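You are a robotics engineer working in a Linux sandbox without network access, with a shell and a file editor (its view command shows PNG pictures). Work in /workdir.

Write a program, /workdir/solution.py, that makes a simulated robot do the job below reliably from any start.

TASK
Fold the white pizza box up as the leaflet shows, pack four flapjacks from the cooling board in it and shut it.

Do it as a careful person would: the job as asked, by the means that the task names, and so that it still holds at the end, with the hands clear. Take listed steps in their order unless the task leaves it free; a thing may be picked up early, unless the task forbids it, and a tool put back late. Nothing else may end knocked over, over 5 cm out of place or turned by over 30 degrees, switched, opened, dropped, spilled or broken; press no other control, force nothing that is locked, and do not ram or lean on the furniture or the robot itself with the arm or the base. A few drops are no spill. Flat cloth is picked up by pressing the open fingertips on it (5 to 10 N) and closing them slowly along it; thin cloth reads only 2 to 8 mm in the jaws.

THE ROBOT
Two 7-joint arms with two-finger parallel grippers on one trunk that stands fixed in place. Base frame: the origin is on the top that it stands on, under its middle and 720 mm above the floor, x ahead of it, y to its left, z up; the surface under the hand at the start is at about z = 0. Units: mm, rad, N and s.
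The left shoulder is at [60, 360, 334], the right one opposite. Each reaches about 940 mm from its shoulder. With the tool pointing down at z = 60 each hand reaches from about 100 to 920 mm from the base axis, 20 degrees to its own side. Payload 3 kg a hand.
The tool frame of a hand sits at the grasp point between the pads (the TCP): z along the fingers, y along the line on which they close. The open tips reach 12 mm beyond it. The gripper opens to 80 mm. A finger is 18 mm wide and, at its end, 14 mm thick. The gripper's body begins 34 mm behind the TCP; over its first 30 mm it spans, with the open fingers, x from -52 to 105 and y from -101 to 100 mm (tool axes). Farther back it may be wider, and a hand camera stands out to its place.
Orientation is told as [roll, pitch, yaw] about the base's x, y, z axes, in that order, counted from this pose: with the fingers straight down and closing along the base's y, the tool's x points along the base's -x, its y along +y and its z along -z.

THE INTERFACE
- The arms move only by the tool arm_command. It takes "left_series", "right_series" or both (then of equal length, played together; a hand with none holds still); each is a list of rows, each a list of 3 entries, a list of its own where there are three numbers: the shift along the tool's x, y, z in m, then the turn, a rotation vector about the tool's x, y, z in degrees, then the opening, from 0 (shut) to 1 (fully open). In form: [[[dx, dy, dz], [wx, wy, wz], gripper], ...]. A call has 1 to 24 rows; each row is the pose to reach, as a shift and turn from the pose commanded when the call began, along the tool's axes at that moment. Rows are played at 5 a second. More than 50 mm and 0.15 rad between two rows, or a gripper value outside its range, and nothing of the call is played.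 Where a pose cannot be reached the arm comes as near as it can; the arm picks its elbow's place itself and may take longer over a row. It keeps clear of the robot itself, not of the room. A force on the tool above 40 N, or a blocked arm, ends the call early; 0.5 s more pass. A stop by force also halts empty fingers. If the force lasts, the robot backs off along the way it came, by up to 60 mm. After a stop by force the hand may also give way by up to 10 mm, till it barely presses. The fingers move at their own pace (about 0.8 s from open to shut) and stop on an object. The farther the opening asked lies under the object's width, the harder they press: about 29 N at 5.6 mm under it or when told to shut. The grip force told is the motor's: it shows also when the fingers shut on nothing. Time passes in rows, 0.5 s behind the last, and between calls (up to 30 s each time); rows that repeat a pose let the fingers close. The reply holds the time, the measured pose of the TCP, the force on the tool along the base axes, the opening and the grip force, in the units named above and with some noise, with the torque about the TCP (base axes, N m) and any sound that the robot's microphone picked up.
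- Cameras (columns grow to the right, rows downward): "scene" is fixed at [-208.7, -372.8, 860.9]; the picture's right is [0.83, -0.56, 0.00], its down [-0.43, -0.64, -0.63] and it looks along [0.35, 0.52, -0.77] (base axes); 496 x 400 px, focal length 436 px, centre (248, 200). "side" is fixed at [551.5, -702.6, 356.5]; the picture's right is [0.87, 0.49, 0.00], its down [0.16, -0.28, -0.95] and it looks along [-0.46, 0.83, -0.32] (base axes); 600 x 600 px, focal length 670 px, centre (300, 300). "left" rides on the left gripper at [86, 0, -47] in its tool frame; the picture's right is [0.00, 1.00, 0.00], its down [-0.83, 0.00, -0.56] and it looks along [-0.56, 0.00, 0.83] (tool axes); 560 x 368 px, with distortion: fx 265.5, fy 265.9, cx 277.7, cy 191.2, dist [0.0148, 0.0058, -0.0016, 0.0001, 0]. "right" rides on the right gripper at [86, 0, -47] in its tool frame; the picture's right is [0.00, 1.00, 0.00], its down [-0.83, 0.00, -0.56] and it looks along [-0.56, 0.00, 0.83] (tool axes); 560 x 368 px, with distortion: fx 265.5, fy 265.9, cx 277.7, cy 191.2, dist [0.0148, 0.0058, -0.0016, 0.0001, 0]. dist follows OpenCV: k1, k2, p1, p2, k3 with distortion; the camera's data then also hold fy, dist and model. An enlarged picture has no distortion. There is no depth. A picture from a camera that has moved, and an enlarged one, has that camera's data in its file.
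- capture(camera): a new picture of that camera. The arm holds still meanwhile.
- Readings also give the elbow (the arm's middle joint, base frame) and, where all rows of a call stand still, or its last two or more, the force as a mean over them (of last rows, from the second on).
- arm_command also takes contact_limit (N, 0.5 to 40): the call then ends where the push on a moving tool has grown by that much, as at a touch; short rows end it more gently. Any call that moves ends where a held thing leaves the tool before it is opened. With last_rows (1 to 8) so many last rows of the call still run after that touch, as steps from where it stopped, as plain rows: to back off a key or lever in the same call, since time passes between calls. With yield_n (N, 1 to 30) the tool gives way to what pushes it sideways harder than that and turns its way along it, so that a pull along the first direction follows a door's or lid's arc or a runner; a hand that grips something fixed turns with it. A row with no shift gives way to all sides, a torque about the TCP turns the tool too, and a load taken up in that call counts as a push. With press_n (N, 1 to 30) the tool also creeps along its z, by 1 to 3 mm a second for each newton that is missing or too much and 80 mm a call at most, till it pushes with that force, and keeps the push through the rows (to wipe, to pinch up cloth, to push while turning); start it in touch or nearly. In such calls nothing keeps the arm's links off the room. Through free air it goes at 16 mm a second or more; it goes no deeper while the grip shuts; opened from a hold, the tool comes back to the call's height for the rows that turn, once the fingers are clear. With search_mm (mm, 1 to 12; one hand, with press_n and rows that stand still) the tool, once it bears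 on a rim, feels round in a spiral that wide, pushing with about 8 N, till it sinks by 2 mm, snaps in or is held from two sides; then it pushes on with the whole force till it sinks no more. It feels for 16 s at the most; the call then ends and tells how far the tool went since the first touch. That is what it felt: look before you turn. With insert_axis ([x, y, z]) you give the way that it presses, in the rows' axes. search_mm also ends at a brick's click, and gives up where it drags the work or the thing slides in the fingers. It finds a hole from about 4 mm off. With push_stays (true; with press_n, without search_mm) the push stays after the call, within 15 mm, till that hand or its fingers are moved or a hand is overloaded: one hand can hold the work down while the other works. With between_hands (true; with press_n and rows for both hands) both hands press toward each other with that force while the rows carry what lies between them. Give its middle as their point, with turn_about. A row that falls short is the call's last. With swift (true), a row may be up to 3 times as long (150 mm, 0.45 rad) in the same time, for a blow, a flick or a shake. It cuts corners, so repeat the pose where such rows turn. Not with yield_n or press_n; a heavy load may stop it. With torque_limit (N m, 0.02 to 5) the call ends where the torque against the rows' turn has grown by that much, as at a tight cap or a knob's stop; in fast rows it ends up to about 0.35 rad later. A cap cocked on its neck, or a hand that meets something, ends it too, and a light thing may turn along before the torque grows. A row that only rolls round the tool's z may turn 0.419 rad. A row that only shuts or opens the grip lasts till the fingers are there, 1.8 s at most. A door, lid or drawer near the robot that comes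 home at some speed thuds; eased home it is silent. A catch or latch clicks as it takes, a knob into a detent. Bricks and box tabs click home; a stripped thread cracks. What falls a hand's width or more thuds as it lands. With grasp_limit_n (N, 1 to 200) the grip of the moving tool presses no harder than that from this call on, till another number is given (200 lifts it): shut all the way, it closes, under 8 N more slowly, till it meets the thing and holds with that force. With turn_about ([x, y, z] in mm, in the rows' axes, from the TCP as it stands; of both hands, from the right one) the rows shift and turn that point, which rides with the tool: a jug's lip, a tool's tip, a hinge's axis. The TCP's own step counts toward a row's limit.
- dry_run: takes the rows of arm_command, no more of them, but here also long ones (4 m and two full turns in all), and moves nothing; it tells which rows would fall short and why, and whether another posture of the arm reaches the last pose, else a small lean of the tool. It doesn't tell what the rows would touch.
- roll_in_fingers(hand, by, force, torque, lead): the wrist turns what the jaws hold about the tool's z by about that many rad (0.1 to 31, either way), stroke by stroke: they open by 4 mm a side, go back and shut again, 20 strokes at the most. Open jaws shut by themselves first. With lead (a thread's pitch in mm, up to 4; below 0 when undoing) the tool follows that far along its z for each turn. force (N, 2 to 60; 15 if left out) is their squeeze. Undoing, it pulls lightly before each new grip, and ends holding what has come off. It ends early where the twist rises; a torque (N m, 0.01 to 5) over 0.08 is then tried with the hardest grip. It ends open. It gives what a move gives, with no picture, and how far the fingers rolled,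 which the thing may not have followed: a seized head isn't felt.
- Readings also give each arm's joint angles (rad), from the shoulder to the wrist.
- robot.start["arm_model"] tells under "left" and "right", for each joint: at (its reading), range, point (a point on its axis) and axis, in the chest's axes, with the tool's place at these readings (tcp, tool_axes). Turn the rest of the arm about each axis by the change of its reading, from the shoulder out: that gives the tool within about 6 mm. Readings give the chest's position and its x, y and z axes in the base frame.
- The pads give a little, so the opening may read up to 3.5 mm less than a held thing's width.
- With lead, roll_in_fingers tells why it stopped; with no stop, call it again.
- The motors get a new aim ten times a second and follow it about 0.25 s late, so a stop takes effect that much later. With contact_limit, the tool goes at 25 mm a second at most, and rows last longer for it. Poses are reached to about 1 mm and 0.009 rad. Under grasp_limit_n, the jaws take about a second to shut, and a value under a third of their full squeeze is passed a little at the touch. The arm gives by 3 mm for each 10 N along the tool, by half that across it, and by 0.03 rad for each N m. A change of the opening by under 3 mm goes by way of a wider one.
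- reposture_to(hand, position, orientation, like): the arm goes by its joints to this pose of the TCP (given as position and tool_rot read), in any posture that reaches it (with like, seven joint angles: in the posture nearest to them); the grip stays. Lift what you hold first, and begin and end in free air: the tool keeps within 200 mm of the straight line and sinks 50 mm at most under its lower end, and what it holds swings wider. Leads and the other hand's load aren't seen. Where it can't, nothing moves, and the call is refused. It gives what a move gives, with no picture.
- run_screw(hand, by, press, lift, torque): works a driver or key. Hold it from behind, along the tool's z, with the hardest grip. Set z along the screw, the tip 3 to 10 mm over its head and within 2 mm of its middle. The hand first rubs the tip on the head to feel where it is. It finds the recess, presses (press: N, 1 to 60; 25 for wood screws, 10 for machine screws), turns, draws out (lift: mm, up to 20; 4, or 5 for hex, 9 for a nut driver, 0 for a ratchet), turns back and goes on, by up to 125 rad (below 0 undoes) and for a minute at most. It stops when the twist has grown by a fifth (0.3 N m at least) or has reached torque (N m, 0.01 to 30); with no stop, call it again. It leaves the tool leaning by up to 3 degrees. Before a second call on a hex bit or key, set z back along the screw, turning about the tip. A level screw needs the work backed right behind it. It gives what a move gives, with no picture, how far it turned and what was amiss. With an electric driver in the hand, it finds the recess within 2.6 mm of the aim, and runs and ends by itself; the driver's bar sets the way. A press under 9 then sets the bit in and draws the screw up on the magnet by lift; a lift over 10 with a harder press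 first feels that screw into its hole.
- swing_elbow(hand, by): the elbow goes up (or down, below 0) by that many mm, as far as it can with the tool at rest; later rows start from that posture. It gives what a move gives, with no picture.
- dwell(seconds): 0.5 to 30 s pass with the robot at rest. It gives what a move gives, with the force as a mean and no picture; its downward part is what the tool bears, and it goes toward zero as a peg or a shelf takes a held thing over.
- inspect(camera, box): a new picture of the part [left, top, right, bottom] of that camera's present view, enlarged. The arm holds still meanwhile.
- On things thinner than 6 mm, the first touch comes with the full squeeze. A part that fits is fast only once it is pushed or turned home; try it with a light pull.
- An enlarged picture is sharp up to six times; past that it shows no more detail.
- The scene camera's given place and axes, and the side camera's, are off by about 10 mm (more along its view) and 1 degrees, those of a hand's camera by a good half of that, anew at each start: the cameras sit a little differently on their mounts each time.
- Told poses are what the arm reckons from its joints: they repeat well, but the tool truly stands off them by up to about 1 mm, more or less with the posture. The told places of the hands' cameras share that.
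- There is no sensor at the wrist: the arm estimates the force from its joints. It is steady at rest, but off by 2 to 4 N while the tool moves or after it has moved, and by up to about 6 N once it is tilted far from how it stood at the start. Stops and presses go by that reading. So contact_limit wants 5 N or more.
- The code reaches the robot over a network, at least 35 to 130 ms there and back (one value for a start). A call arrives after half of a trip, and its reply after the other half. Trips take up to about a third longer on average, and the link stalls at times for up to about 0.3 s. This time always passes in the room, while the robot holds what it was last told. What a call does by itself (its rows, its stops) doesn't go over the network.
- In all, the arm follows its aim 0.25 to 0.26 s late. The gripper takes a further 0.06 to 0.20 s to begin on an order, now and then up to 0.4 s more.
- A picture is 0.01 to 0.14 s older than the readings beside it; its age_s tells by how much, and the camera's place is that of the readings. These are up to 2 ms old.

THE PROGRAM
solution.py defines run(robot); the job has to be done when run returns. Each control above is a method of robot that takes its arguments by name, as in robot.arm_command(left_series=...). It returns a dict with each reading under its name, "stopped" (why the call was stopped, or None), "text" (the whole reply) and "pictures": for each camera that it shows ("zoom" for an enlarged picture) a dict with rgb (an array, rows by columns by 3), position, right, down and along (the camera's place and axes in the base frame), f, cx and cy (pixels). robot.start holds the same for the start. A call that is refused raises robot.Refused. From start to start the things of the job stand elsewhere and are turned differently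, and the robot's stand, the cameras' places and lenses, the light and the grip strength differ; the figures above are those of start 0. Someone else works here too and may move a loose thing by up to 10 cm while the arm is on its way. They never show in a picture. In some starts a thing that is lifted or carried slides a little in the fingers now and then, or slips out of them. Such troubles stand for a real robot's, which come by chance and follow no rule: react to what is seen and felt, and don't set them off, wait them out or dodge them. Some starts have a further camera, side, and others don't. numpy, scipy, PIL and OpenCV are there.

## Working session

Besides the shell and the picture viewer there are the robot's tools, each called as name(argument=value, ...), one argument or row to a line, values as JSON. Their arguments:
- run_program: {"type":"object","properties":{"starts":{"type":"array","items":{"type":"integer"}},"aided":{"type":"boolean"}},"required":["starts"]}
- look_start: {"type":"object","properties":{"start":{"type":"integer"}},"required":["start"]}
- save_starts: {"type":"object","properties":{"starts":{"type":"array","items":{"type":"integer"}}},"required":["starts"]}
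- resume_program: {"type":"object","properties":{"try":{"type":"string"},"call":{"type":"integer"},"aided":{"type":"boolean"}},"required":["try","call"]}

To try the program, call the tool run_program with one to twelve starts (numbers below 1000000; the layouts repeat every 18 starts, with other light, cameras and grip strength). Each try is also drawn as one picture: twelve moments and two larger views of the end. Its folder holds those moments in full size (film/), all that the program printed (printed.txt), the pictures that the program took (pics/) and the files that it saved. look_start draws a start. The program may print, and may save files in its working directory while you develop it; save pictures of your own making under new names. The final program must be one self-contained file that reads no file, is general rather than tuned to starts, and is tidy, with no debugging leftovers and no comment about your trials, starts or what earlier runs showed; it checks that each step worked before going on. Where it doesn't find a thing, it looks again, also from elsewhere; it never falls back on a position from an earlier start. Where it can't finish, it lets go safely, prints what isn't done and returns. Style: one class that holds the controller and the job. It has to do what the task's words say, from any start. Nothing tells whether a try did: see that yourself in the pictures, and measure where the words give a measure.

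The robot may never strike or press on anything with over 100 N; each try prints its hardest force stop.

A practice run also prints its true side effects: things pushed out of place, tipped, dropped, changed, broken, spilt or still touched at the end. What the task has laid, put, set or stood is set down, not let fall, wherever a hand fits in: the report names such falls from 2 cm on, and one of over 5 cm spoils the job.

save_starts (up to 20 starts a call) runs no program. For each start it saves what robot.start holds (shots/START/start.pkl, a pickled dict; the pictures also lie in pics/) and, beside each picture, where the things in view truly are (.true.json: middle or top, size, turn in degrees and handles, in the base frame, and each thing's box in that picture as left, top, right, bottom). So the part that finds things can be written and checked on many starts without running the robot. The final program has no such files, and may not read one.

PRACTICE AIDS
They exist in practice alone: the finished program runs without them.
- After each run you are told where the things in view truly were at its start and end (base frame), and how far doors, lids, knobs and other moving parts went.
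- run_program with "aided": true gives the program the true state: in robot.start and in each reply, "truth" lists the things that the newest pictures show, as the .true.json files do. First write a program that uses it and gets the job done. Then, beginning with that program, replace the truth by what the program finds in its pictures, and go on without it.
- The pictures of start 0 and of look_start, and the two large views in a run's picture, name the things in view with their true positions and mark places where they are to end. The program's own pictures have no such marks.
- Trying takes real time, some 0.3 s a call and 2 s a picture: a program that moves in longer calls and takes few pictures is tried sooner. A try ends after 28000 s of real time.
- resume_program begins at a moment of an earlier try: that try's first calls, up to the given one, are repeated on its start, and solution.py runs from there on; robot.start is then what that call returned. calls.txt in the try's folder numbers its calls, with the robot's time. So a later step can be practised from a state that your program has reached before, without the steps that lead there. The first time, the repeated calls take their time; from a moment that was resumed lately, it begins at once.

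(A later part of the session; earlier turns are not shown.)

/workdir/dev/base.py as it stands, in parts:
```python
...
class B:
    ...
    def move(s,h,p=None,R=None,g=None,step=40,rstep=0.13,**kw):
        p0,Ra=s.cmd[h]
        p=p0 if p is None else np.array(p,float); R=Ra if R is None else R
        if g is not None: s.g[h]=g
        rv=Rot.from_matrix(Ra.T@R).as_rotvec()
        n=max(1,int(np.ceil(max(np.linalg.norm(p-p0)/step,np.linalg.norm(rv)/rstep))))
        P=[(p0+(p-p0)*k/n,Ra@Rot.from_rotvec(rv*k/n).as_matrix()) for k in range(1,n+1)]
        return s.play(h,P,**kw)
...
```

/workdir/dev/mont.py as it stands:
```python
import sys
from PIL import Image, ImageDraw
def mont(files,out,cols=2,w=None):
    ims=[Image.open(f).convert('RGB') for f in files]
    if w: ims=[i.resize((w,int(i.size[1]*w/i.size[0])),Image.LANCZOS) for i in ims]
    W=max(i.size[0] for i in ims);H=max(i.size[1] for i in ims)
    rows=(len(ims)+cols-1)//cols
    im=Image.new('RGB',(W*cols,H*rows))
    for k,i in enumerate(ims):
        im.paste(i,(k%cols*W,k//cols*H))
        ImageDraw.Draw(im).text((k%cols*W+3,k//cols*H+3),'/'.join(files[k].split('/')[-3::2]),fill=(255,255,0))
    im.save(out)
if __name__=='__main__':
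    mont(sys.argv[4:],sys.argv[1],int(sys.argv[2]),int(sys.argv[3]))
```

View /tmp/right.png

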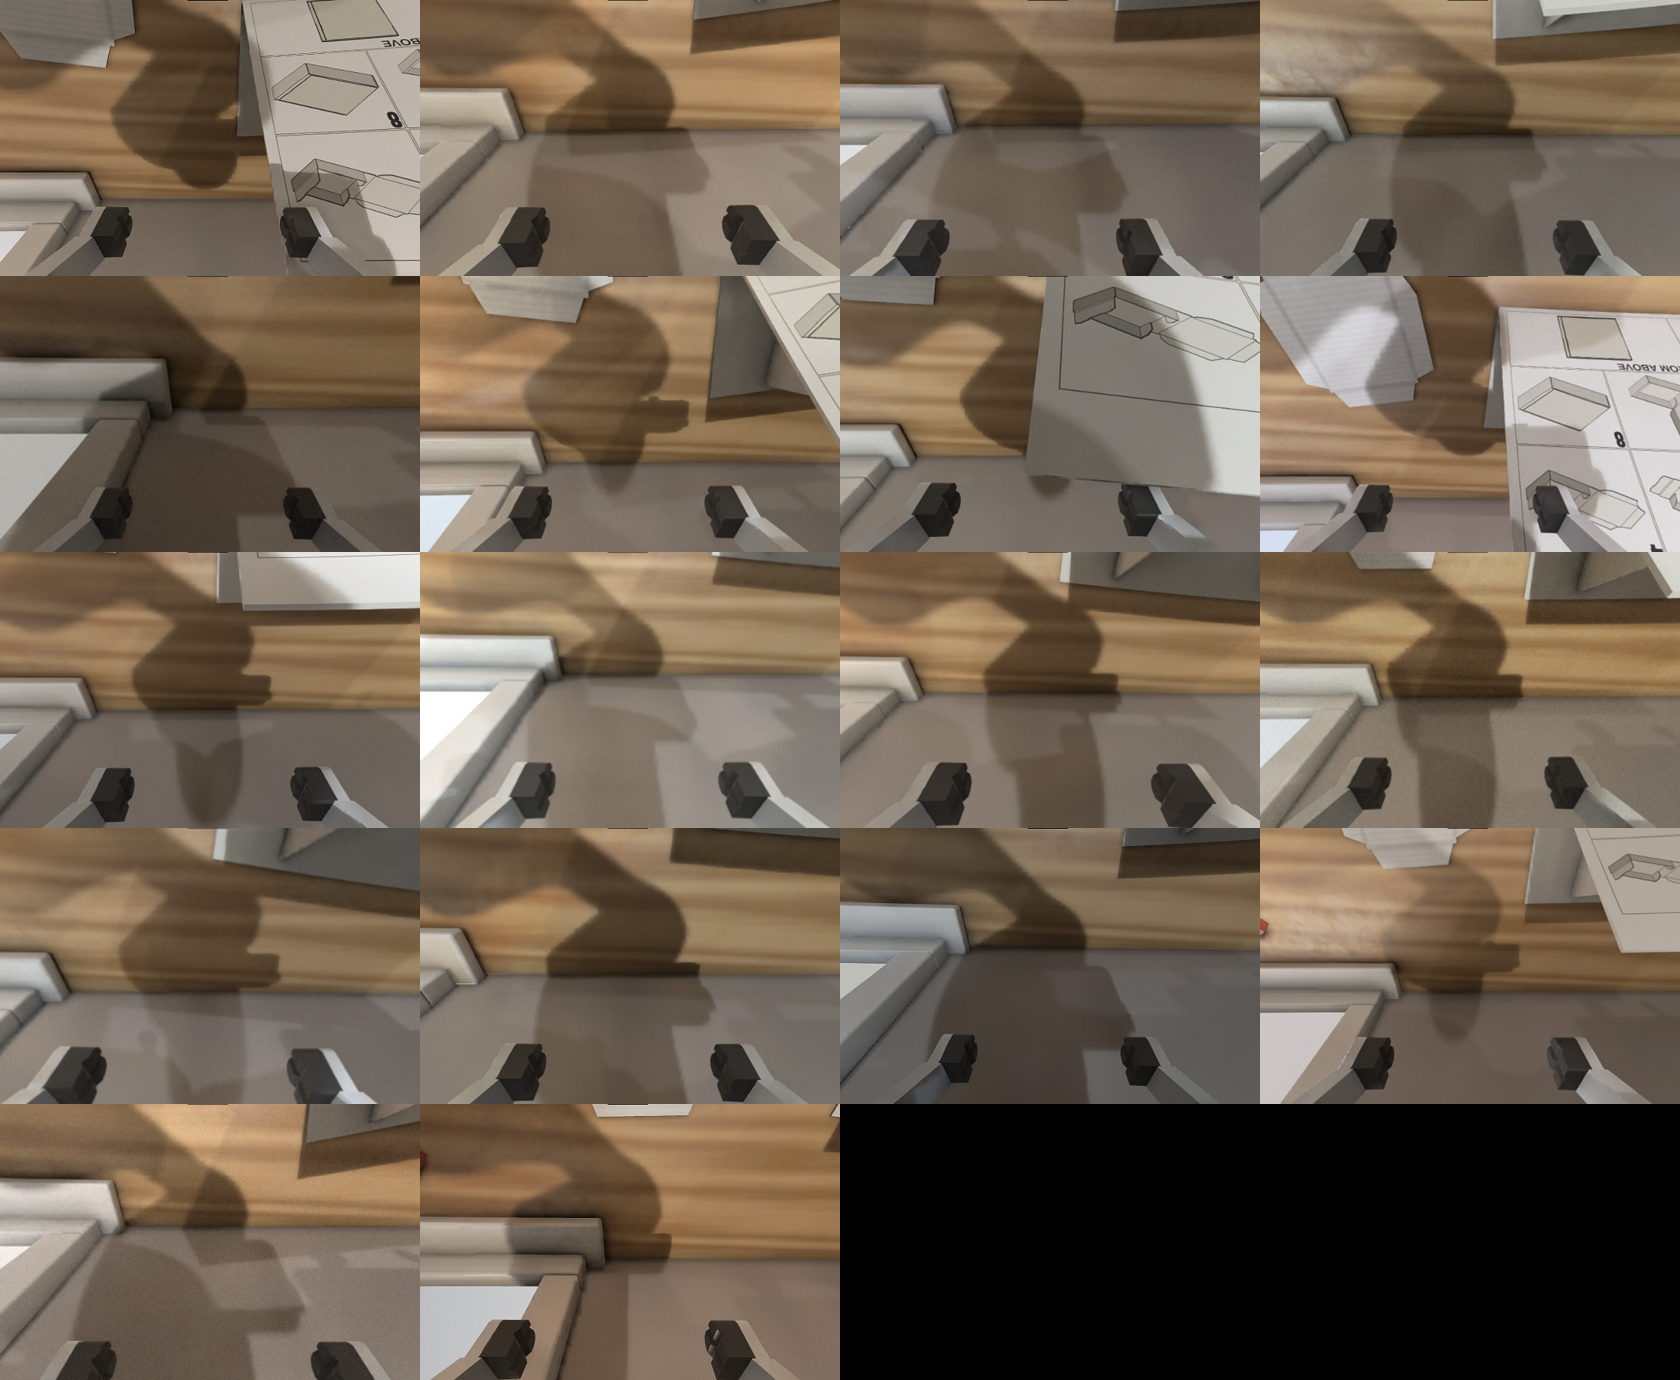

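View /tmp/a.png

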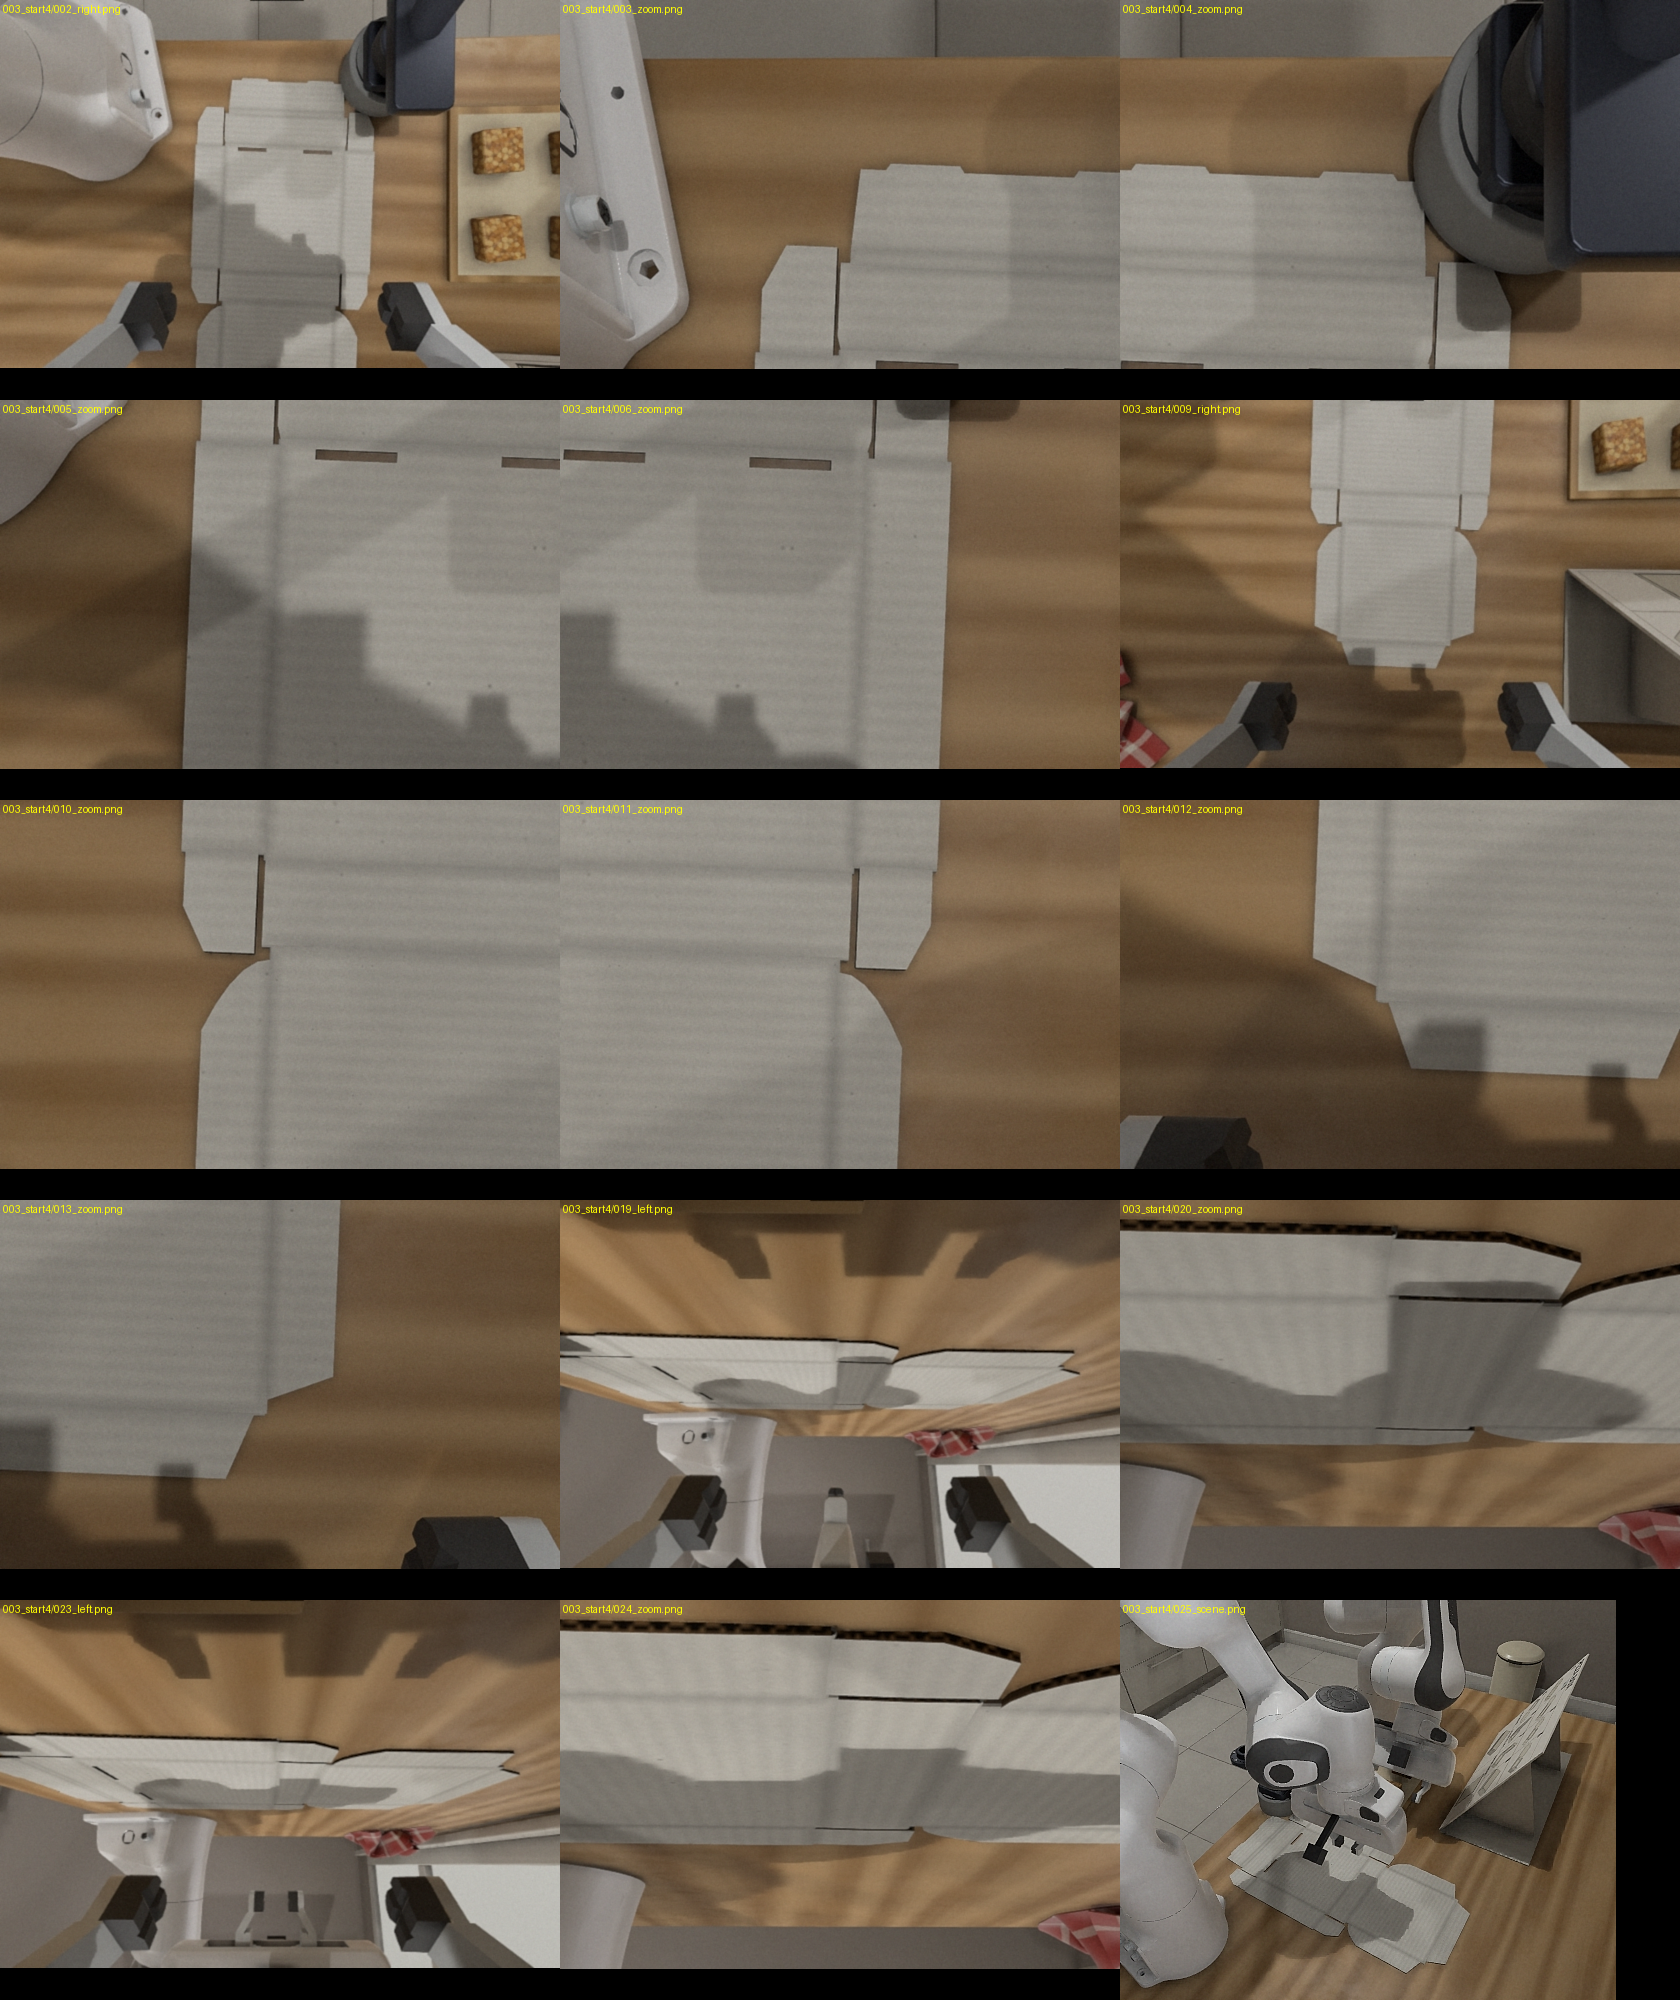

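```bash
cd /workdir && python3 - <<'E'
import sys; sys.path.insert(0,'dev')
from vis import *
a=np.radians(-2.5); u=np.array([np.cos(a),np.sin(a),0]); v=np.array([-np.sin(a),np.cos(a),0])
o=np.array([168.4,-124.2,3])
def mos(fs,ar,br,s):
    out=None
    for f in fs:
        im=rect(load('runs/003_start4/pics/'+f),o,u,v,ar,br,s)
        if out is None: out=im
        else:
            m=cv2.erode((im.sum(2)>0).astype(np.uint8),np.ones((7,7)))>0; out[m]=im[m]
    return grid(out,ar,br,s)
Image.fromarray(mos(['002_right','003_zoom','004_zoom','005_zoom','006_zoom'],(-240,140),(-150,150),4.5)).save('/tmp/a.png')
Image.fromarray(mos(['009_right','010_zoom','011_zoom','012_zoom','013_zoom'],(50,330),(-130,130),5)).save('/tmp/b.png')
E
cat dev/base.py > solution.py; cat >> solution.py <<'E'
def run(robot):
    b=B(robot)
    c=robot.start['pictures']['side']
    p=c['position']+330*c['along']
    import builtins
    for k,R in enumerate((np.c_[-c['along'],-c['right'],c['down']],np.c_[-c['right'],c['along'],c['down']])):
        print(np.linalg.det(R))
        R=Rot.from_matrix(R).as_matrix()
        b.move('right',p,R,g=0.25)
        robot.inspect(camera='side',box=[200,160,400,360])
        if k==0:
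            b.move('right',p,R,g=0.)
            robot.inspect(camera='side',box=[200,160,400,360])
        b.move('right',p+300*c['along']+60*c['down'],R,g=0.25)
        robot.capture(camera='side')
        b.move('right',p,R,g=0.25)
    print(' '*3000)
E
```

```text
(no output)
```

run_program(
  starts=[0],
  aided=true,
)

```text
start 0: the program ran to its end; ended at 20 s after 12 calls; force stops 0; side effects: none; picture: runs/004_start0/film.png
truly, at the start (base frame, mm): white pizza box middle [159.0, -129.0, 2.0], turned -95.0 degrees; flapjack middle [98.0, 226.0, 19.0], turned -84.0 degrees; white pizza box inside top [160.0, -129.0, 3.0], turned -95.0 degrees; flapjack middle [98.0, 134.0, 19.0], turned -87.0 degrees; flapjack middle [202.0, 134.0, 19.0], turned -83.0 degrees; flapjack middle [202.0, 226.0, 19.0], turned -91.0 degrees; leaflet middle [471.0, 299.0, 133.0], turned -87.0 degrees; white pizza box left lid wing middle [365.0, -62.0, 2.0], turned to 0.0 degrees (shut 90.0, open 0.0); white pizza box lid flap middle [445.0, -156.0, 2.0], turned to 0.0 degrees (shut 90.0, open 0.0); white pizza box lid middle [354.0, -147.0, 2.0], turned to 0.0 degrees (shut 90.0, open 0.0); white pizza box left back ear middle [267.0, -43.0, 2.0], turned to 0.0 degrees (shut 90.0, open 0.0); white pizza box back wall middle [259.0, -138.0, 2.0], turned to -0.0 degrees (shut 90.0, open 0.0); white pizza box right lid wing middle [349.0, -234.0, 2.0], turned to 0.0 degrees (shut 90.0, open 0.0); white pizza box left side middle [168.0, -33.0, 2.0], turned to 0.0 degrees (shut 90.0, open 0.0); cooling board middle [150.0, 180.0, 4.0], turned -90.0 degrees; white pizza box right back ear middle [249.0, -233.0, 2.0], turned to 0.0 degrees (shut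 90.0, open 0.0)
truly, at the end (base frame, mm): white pizza box middle [159.0, -129.0, 2.0], turned -95.0 degrees; flapjack middle [98.0, 226.0, 19.0], turned -84.0 degrees; white pizza box inside top [160.0, -129.0, 3.0], turned -95.0 degrees; flapjack middle [98.0, 134.0, 19.0], turned -87.0 degrees; flapjack middle [202.0, 134.0, 19.0], turned -83.0 degrees; flapjack middle [202.0, 226.0, 19.0], turned -91.0 degrees; white pizza box right lid wing middle [349.0, -234.0, 2.0], turned to 0.0 degrees (shut 90.0, open 0.0); leaflet middle [471.0, 299.0, 133.0], turned -87.0 degrees; white pizza box right back ear middle [249.0, -233.0, 2.0], turned to 0.0 degrees (shut 90.0, open 0.0); white pizza box lid middle [354.0, -147.0, 2.0], turned to 0.0 degrees (shut 90.0, open 0.0); white pizza box lid flap middle [445.0, -156.0, 2.0], turned to 0.0 degrees (shut 90.0, open 0.0); white pizza box back wall middle [259.0, -138.0, 2.0], turned to -0.0 degrees (shut 90.0, open 0.0); red tea towel middle [536.0, -530.0, 20.0], its own corners [[595.0, -522.0, 1.0], [573.0, -419.0, 1.0], [447.0, -479.0, 5.0], [489.0, -661.0, -25.0]], 23% lying open; white pizza box right side middle [150.0, -224.0, 2.0], turned to 0.0 degrees (shut 90.0, open 0.0); white pizza box left lid wing middle [365.0, -62.0, 2.0], turned to 0.0 degrees (shut 90.0, open 0.0); white pizza box left back ear middle [267.0, -43.0, 2.0], turned to 0.0 degrees (shut 90.0, open 0.0)
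truly, parts that move: white pizza box left lid wing turns from 90 (shut) to 0 (open) degrees: 0 at the start, 0 to 0 on the way, 0 at the end; white pizza box lid flap turns from 90 (shut) to 0 (open) degrees: 0 at the start, 0 to 0 on the way, 0 at the end; white pizza box lid turns from 90 (shut) to 0 (open) degrees: 0 at the start, 0 to 0 on the way, 0 at the end; white pizza box left back ear turns from 90 (shut) to 0 (open) degrees: 0 at the start, 0 to 0 on the way, 0 at the end; white pizza box back wall turns from 90 (shut) to 0 (open) degrees: -0 at the start, -0 to -0 on the way, -0 at the end; white pizza box right lid wing turns from 90 (shut) to 0 (open) degrees: 0 at the start, 0 to 0 on the way, 0 at the end; white pizza box left side turns from 90 (shut) to 0 (open) degrees: 0 at the start, 0 to 0 on the way, 0 at the end; white pizza box right back ear turns from 90 (shut) to 0 (open) degrees: 0 at the start, 0 to 0 on the way, 0 at the end
```

View /tmp/a.png

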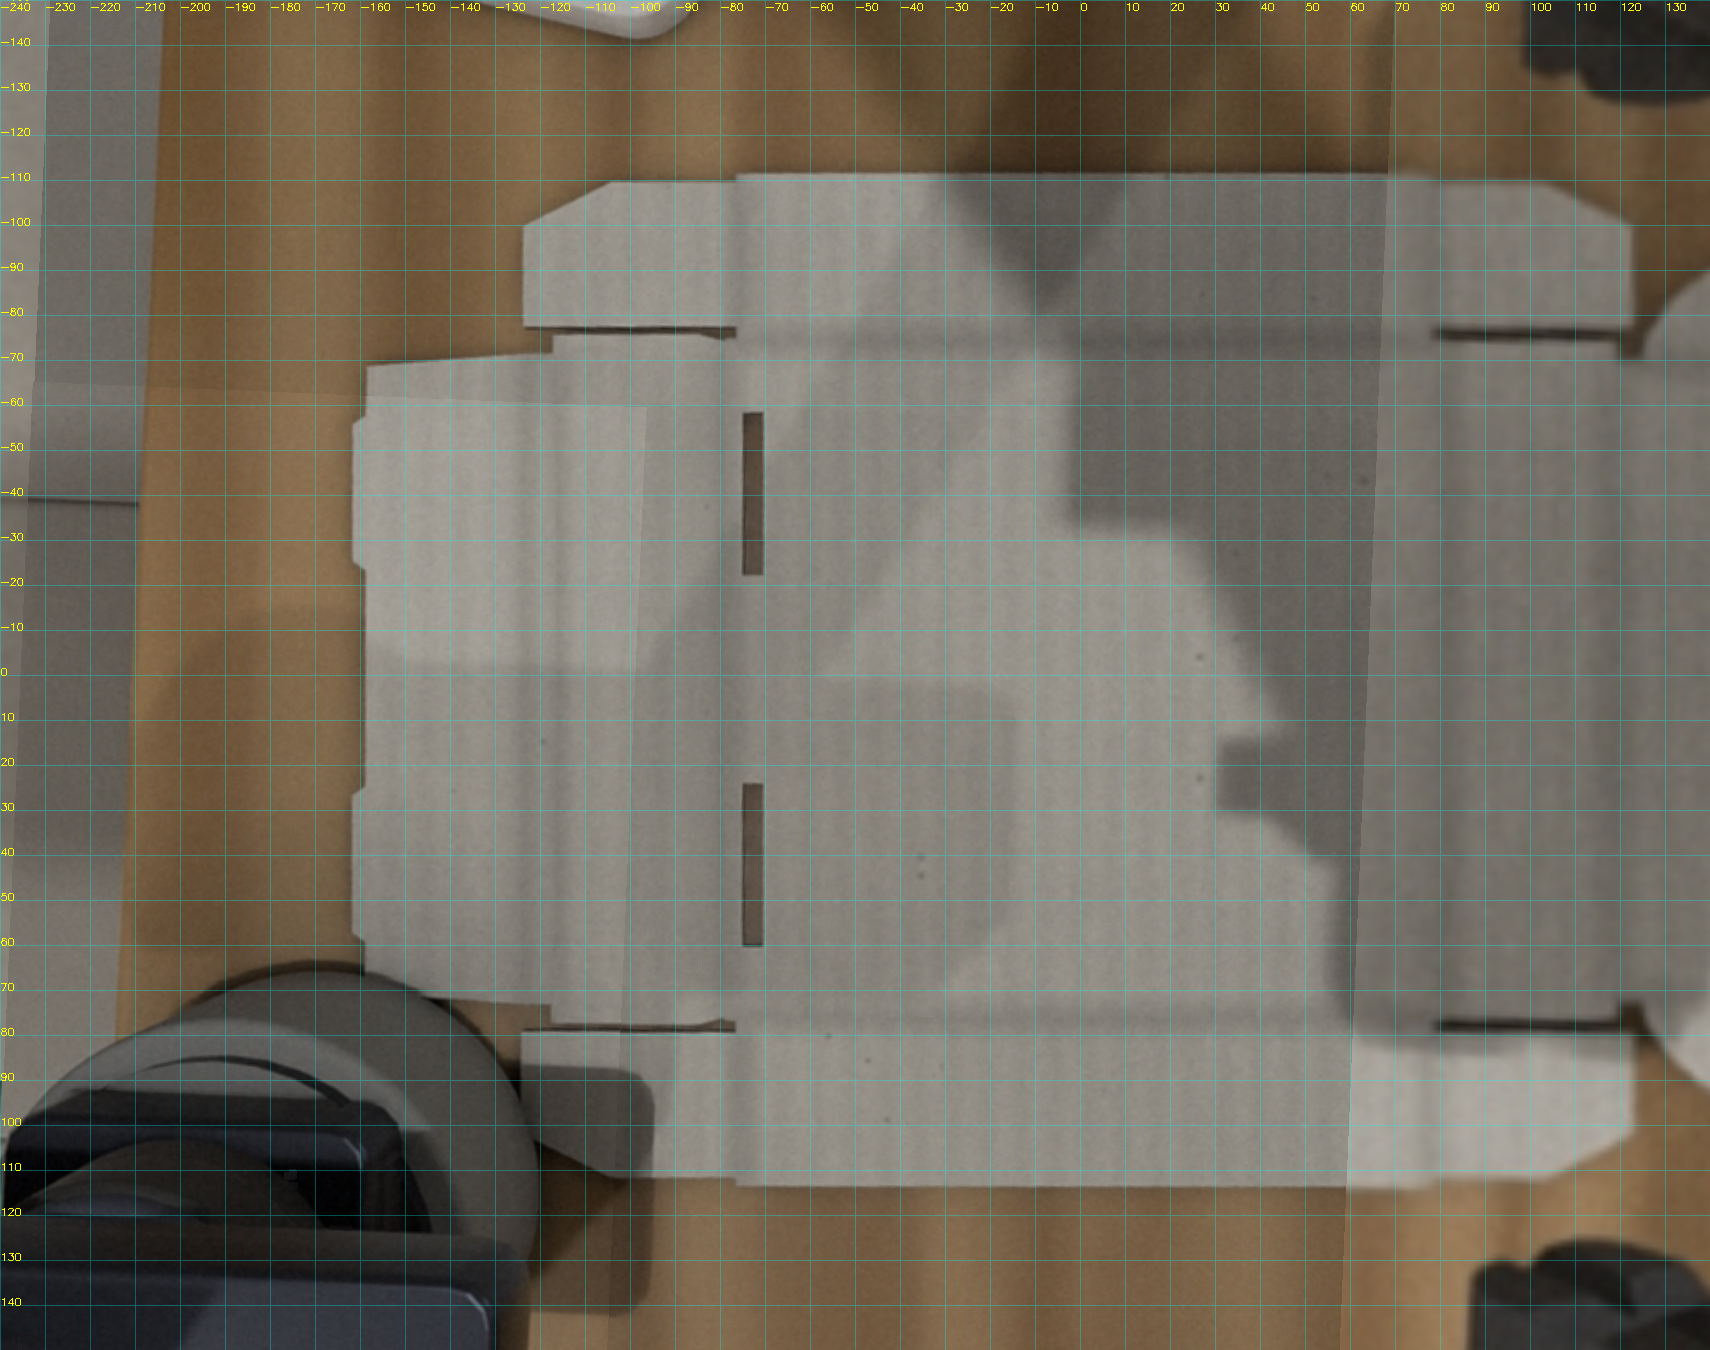

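View /tmp/b.png

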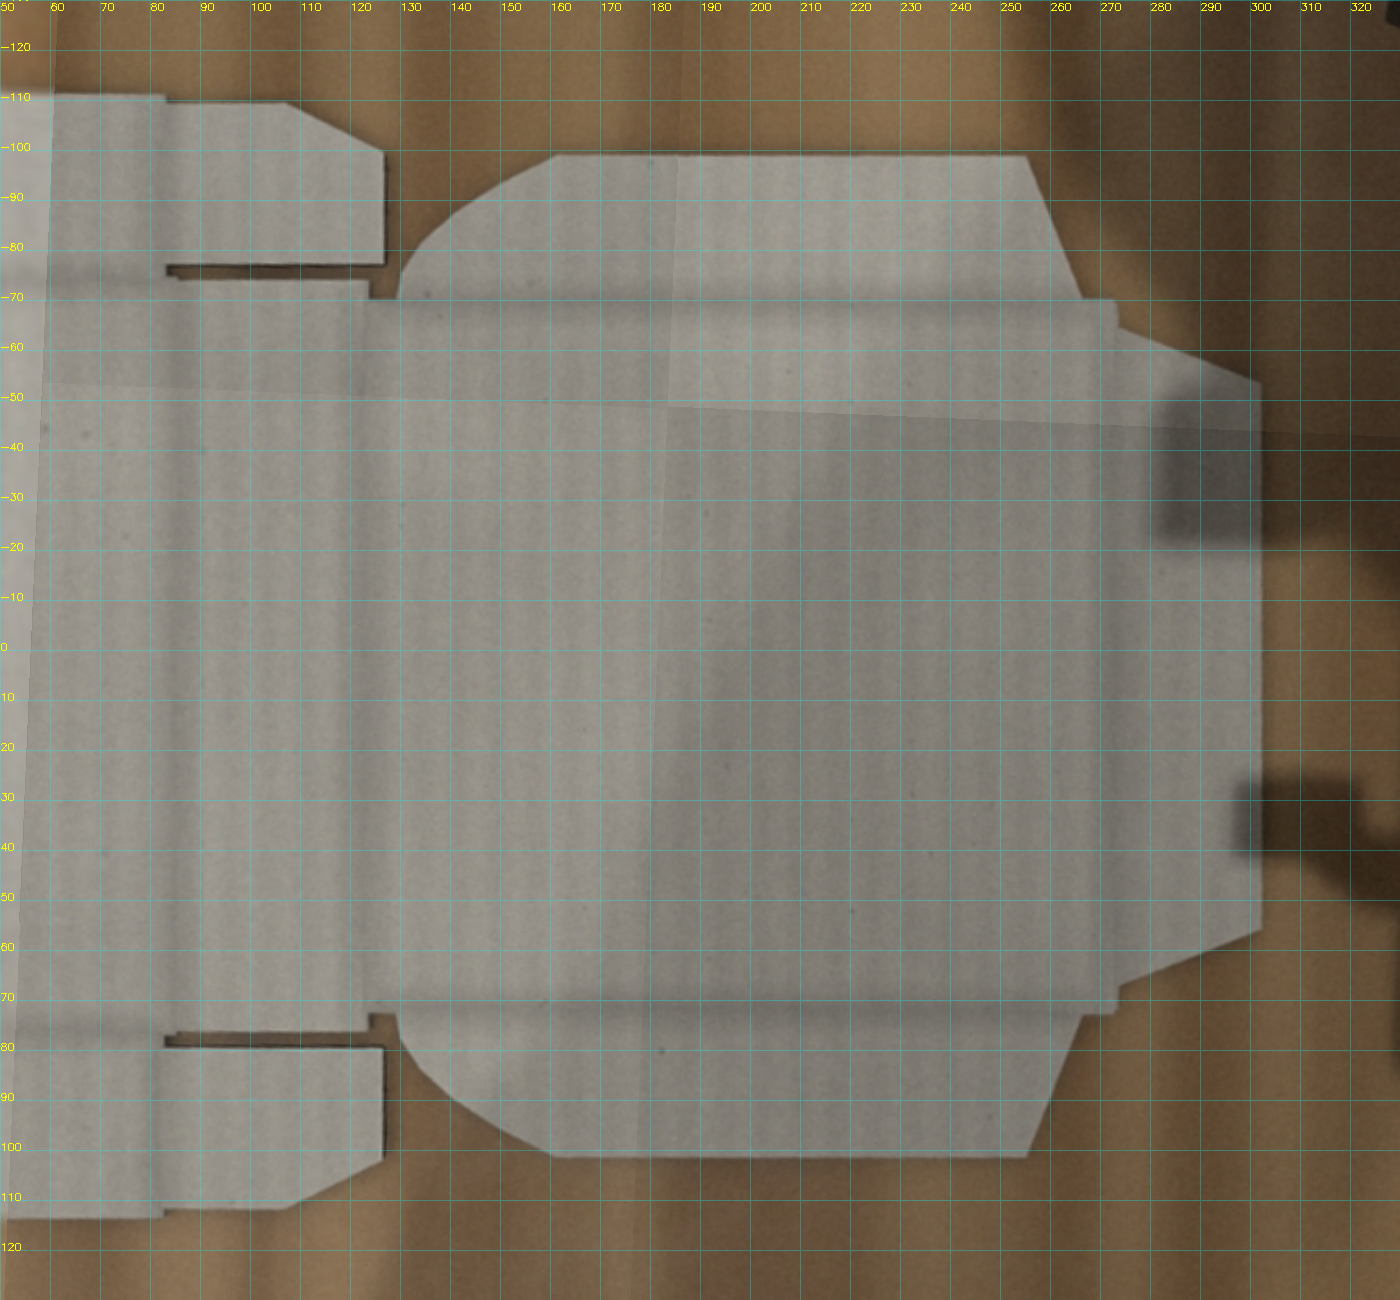

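```bash
cd /workdir && python3 dev/mont.py /tmp/a.png 3 0 $(ls runs/004_start0/pics/*.png | tail -n +5); grep -E "right_pos|right_tool|cmd|stop|short" runs/004_start0/printed.txt; cat runs/004_start0/pics/*zoom.json
```

```text
right_position: [399.0, -430.2, 249.4]
right_tool_rot: [0.004, 0.33, 2.087]
cmd [ 399.7   -429.789  249.58 ] []
right_position: [399.5, -429.8, 249.8]
right_tool_rot: [0.003, 0.33, 2.081]
cmd [ 399.7   -429.789  249.58 ] []
right_position: [270.7, -198.4, 95.5]
right_tool_rot: [0.003, 0.331, 2.081]
cmd [ 271.15  -198.765   95.614] []
right_position: [356.4, -352.9, 198.0]
right_tool_rot: [0.003, 0.328, 2.082]
right hand out of reach, approached as far as the arm can: row 6 (row 6: the arm would meet the robot's body; short by 26.0 mm and 0.0 rad)
cmd [ 399.7   -429.789  249.58 ] []
right_position: [356.9, -351.7, 197.5]
right_tool_rot: [-0.328, 0.004, 0.508]
cmd [ 399.7   -429.789  249.58 ] []
right_position: [235.0, -135.9, 53.0]
right_tool_rot: [-0.334, 0.004, 0.508]
right hand out of reach, approached as far as the arm can: row 8 (row 8: the arm would meet the robot's body; short by 19.0 mm and 0.0 rad)
cmd [ 271.15  -198.765   95.614] []
right_position: [356.7, -353.2, 197.8]
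right_tool_rot: [-0.327, 0.004, 0.51]
right hand out of reach, approached as far as the arm can: row 8 (row 8: the arm would meet the robot's body; short by 19.0 mm and 0.0 rad)
cmd [ 399.7   -429.789  249.58 ] []
{"position": [551.5, -702.6, 356.5], "right": [0.8738, 0.4862, 0.0], "down": [0.1575, -0.2831, -0.9461], "along": [-0.46, 0.8267, -0.324], "f": 2009.5, "cx": 300.0, "cy": 420.0, "age_s": 0.045}{"position": [551.5, -702.6, 356.5], "right": [0.8738, 0.4862, 0.0], "down": [0.1575, -0.2831, -0.9461], "along": [-0.46, 0.8267, -0.324], "f": 2009.5, "cx": 300.0, "cy": 420.0, "age_s": 0.078}{"position": [551.5, -702.6, 356.5], "right": [0.8738, 0.4862, 0.0], "down": [0.1575, -0.2831, -0.9461], "along": [-0.46, 0.8267, -0.324], "f": 2009.5, "cx": 300.0, "cy": 420.0, "age_s": 0.101}
```

View /tmp/a.png

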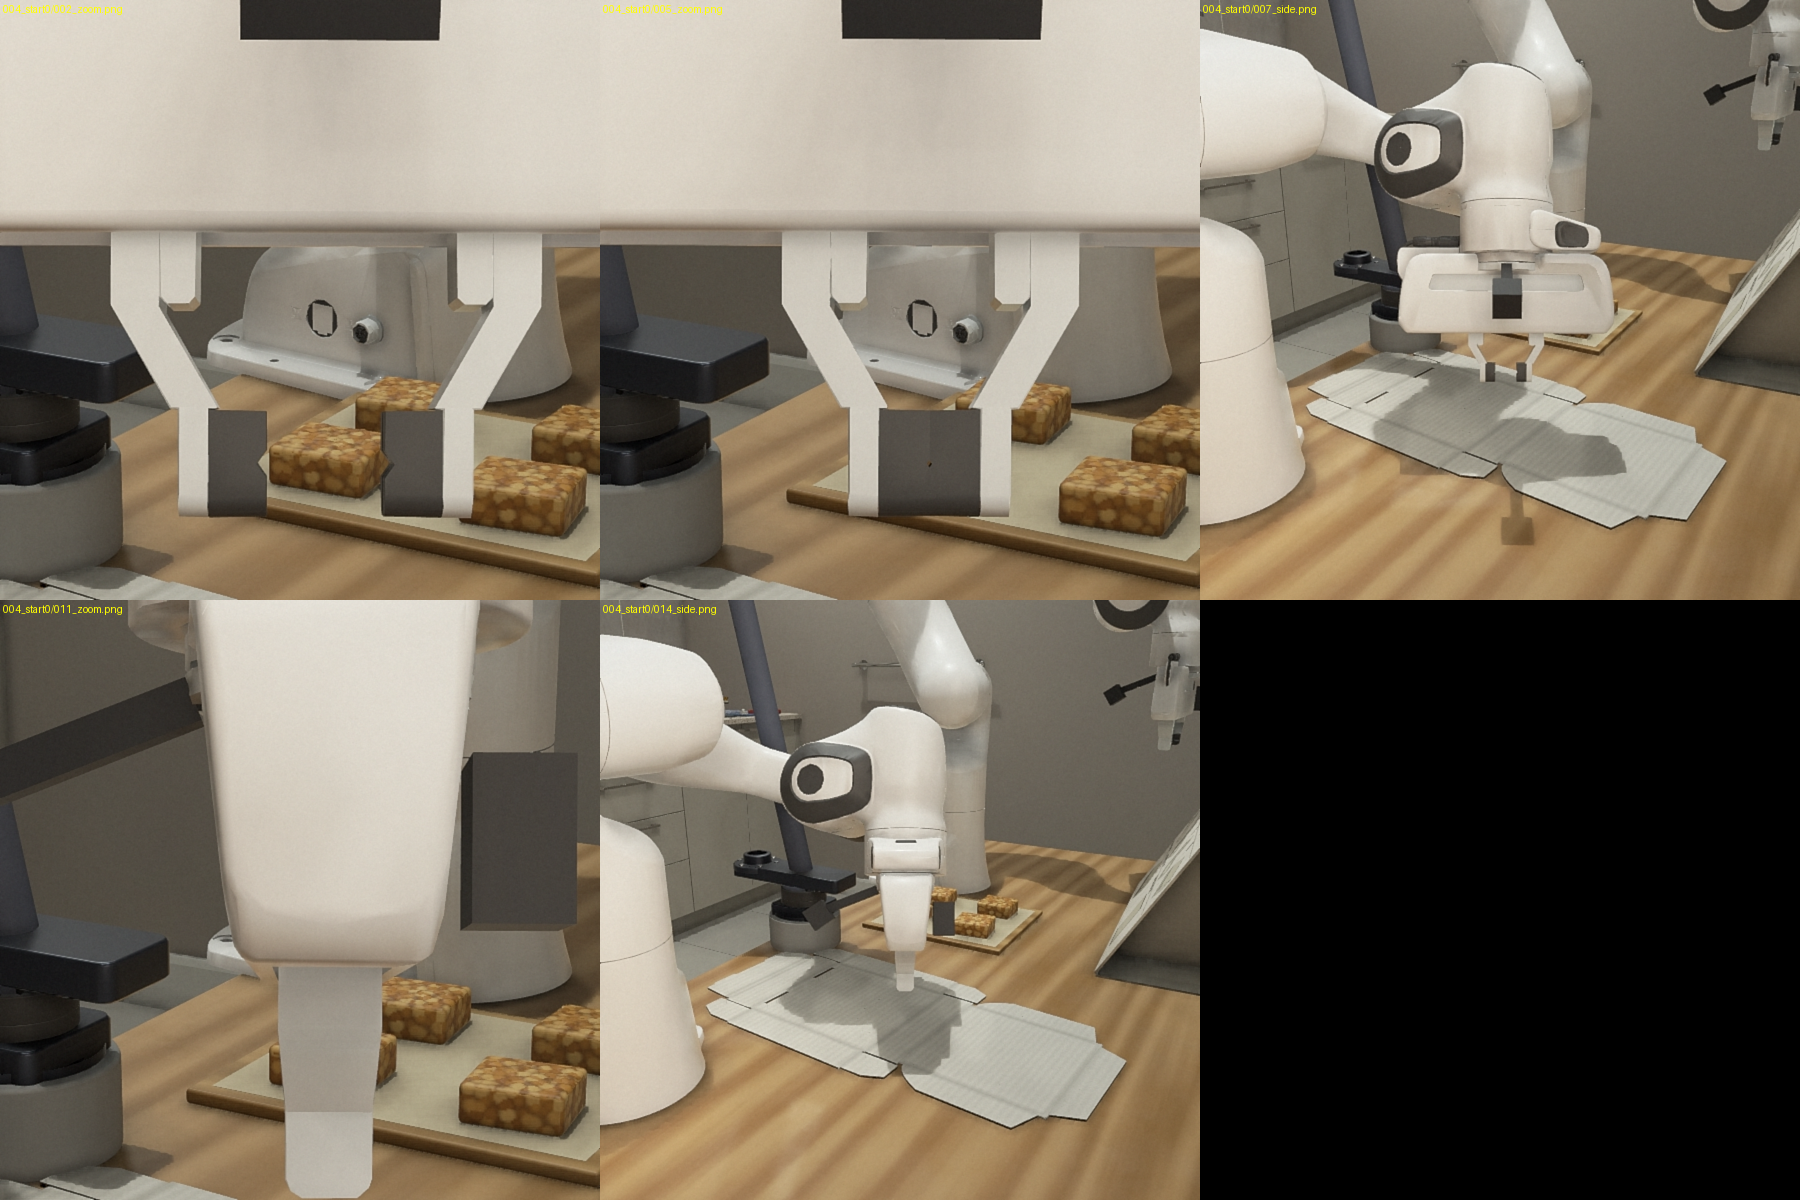

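```bash
cd /workdir && cat > dev/base.py <<'E'
import numpy as np, cv2, pickle, re
from scipy.spatial.transform import Rotation as Rot
R0=np.diag([-1.,1.,-1.])
def rpy2R(r): return Rot.from_euler('xyz',r).as_matrix()@R0
def R2rpy(R): return Rot.from_matrix(R@R0).as_euler('xyz')
def Rz(a): return Rot.from_euler('z',a,degrees=True).as_matrix()
def Ry(a): return Rot.from_euler('y',a,degrees=True).as_matrix()
def Rx(a): return Rot.from_euler('x',a,degrees=True).as_matrix()
def V(*a): return np.array(a,float)
def cs(a): return np.cos(np.radians(a))
def sn(a): return np.sin(np.radians(a))
np.set_printoptions(precision=1,suppress=True,linewidth=200)
STD=re.compile(r'^(clock|(left|right)_(position|tool_rot|ft_force|torque|grip_width|grip_force|joint angles|elbow):|chest|(left|right) joints allow)')
class B:
    def __init__(s,robot):
        s.r=robot; s.last=robot.start; s.cmd={}; s.g={}; s.n=0
        for h in ('left','right'):
            s.sync(h); s.g[h]=min(1,max(0,s.last[h+'_grip_width']/80))
        s.frame()
    def frame(s):
        T={t['name']:t for t in s.last['truth']}
        t=T['white pizza box']; s.o=V(*t['centre'][:2],0); s.yaw=t['yaw']+90; s.B=Rz(s.yaw)
    def W(s,*p): return s.o+s.B@V(*p)
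    def pose(s,h): return np.array(s.last[h+'_position'],float),rpy2R(s.last[h+'_tool_rot'])
    def sync(s,h): s.cmd[h]=s.pose(h)
    def tr(s,r):
        o=[]
        for t in r.get('truth') or []:
            if t['name']=='white pizza box': o.append('BOX %s y%s t%s'%(t['centre'],t['yaw'],t['tilt']))
            elif 'now' in t: o.append('%s=%g'%(''.join(w[0] for w in t['name'][16:].split()),t['now']))
        return ' '.join(sorted(o))
    def log(s,tag=''):
        r=s.last; s.n+=1
        print(s.n,tag,'t=%.1f'%r['clock'],*['%s p%s F%s w%.1f'%(h[0].upper(),s.B.T@(V(*r[h+'_position'])-s.o),s.B.T@V(*r[h+'_ft_force']),r[h+'_grip_width']) for h in ('left','right')])
        print('      ',s.tr(r),'|',r['stopped'] or '',' / '.join(l for l in r['text'].split('\n') if not STD.match(l)))
    def seg(s,a,b,step=40,rstep=0.13,n=1):
        p0,Ra=a; p,R=b
        rv=Rot.from_matrix(Ra.T@R).as_rotvec()
        n=max(n,int(np.ceil(max(np.linalg.norm(p-p0)/step,np.linalg.norm(rv)/rstep))))
        return [(p0+(p-p0)*k/n,Ra@Rot.from_rotvec(rv*k/n).as_matrix()) for k in range(1,n+1)]
    def move(s,h,p=None,R=None,g=None,step=40,rstep=0.13,n=1,**kw):
        p0,Ra=s.cmd[h]
        p=p0 if p is None else np.array(p,float); R=Ra if R is None else R
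        if g is not None: s.g[h]=g
        return s.play(h,s.seg(s.cmd[h],(p,R),step,rstep,n),**kw)
    def play(s,h,P,tag='',**kw):
        for i in range(0,len(P),24):
            p0,Ra=s.cmd[h]
            rows=[[(Ra.T@(q[0]-p0)/1000).tolist(),np.degrees(Rot.from_matrix(Ra.T@q[1]).as_rotvec()).tolist(),float(q[2] if len(q)>2 else s.g[h])] for q in P[i:i+24]]
            s.last=s.r.arm_command(**{h+'_series':rows},**kw)
            s.cmd[h]=P[i:i+24][-1][:2]; s.g[h]=rows[-1][2]
            s.log(h+' '+tag)
            if s.last['stopped'] or 'press_n' in kw or 'out of reach' in s.last['text']:
                s.sync(h); break
        return s.last
    def snap(s,cam,p=None,r=150):
        s.n+=1
        if p is None: o=s.r.capture(camera=cam)
        else:
            c=s.cams[cam]; d=p-c['position']; z=d@c['along']; u=c['cx']+c['f']*(d@c['right'])/z; v=c['cy']+c['f']*(d@c['down'])/z; k=c['f']*r/z
            H,W=c['rgb'].shape[:2]
            o=s.r.inspect(camera=cam,box=[int(max(0,u-k)),int(max(0,v-k)),int(min(W,u+k)),int(min(H,v+k))])
        print(s.n,'snap',cam,s.tr(o)); return o
    def dwell(s,t):
        s.last=s.r.dwell(seconds=t); s.log('dwell')
E
cat dev/base.py > solution.py; cat >> solution.py <<'E'
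def run(robot):
    b=B(robot); b.cams=robot.start['pictures']
    b.move('left',[300,350,400],R0)
    b.move('left',[230,200,300],Rz(-90)@R0)
    b.move('right',b.W(60,0,250),b.B@Ry(30)@R0)
    b.snap('right')
    b.move('right',b.W(60,0,25),b.B@R0)
    b.move('right',b.W(60,0,10),step=2,contact_limit=5)
    b.move('right',n=4,press_n=6)
    p=b.cmd['right'][0]
    b.move('right',[360,-130,p[2]],R0,step=10,press_n=6)
    b.move('right',[360,-130,80],R0)
    b.frame()
    b.move('right',b.W(0,-130,80),b.B@Rz(90)@R0,g=0)
    b.move('left',b.W(0,50,150),b.B@Rx(-15)@Rz(-90)@R0,g=.8)
    b.move('left',b.W(0,50,25))
    b.move('left',b.W(0,50,10),step=2,contact_limit=5)
    b.move('left',n=5,press_n=12,push_stays=True)
    b.move('right',b.W(0,-130,20))
    b.move('right',b.W(0,-130,8),step=1,contact_limit=5)
    b.dwell(1)
    b.snap('side',b.W(0,0,40),180)
    print(' '*3000)
E
```

```text
(no output)
```

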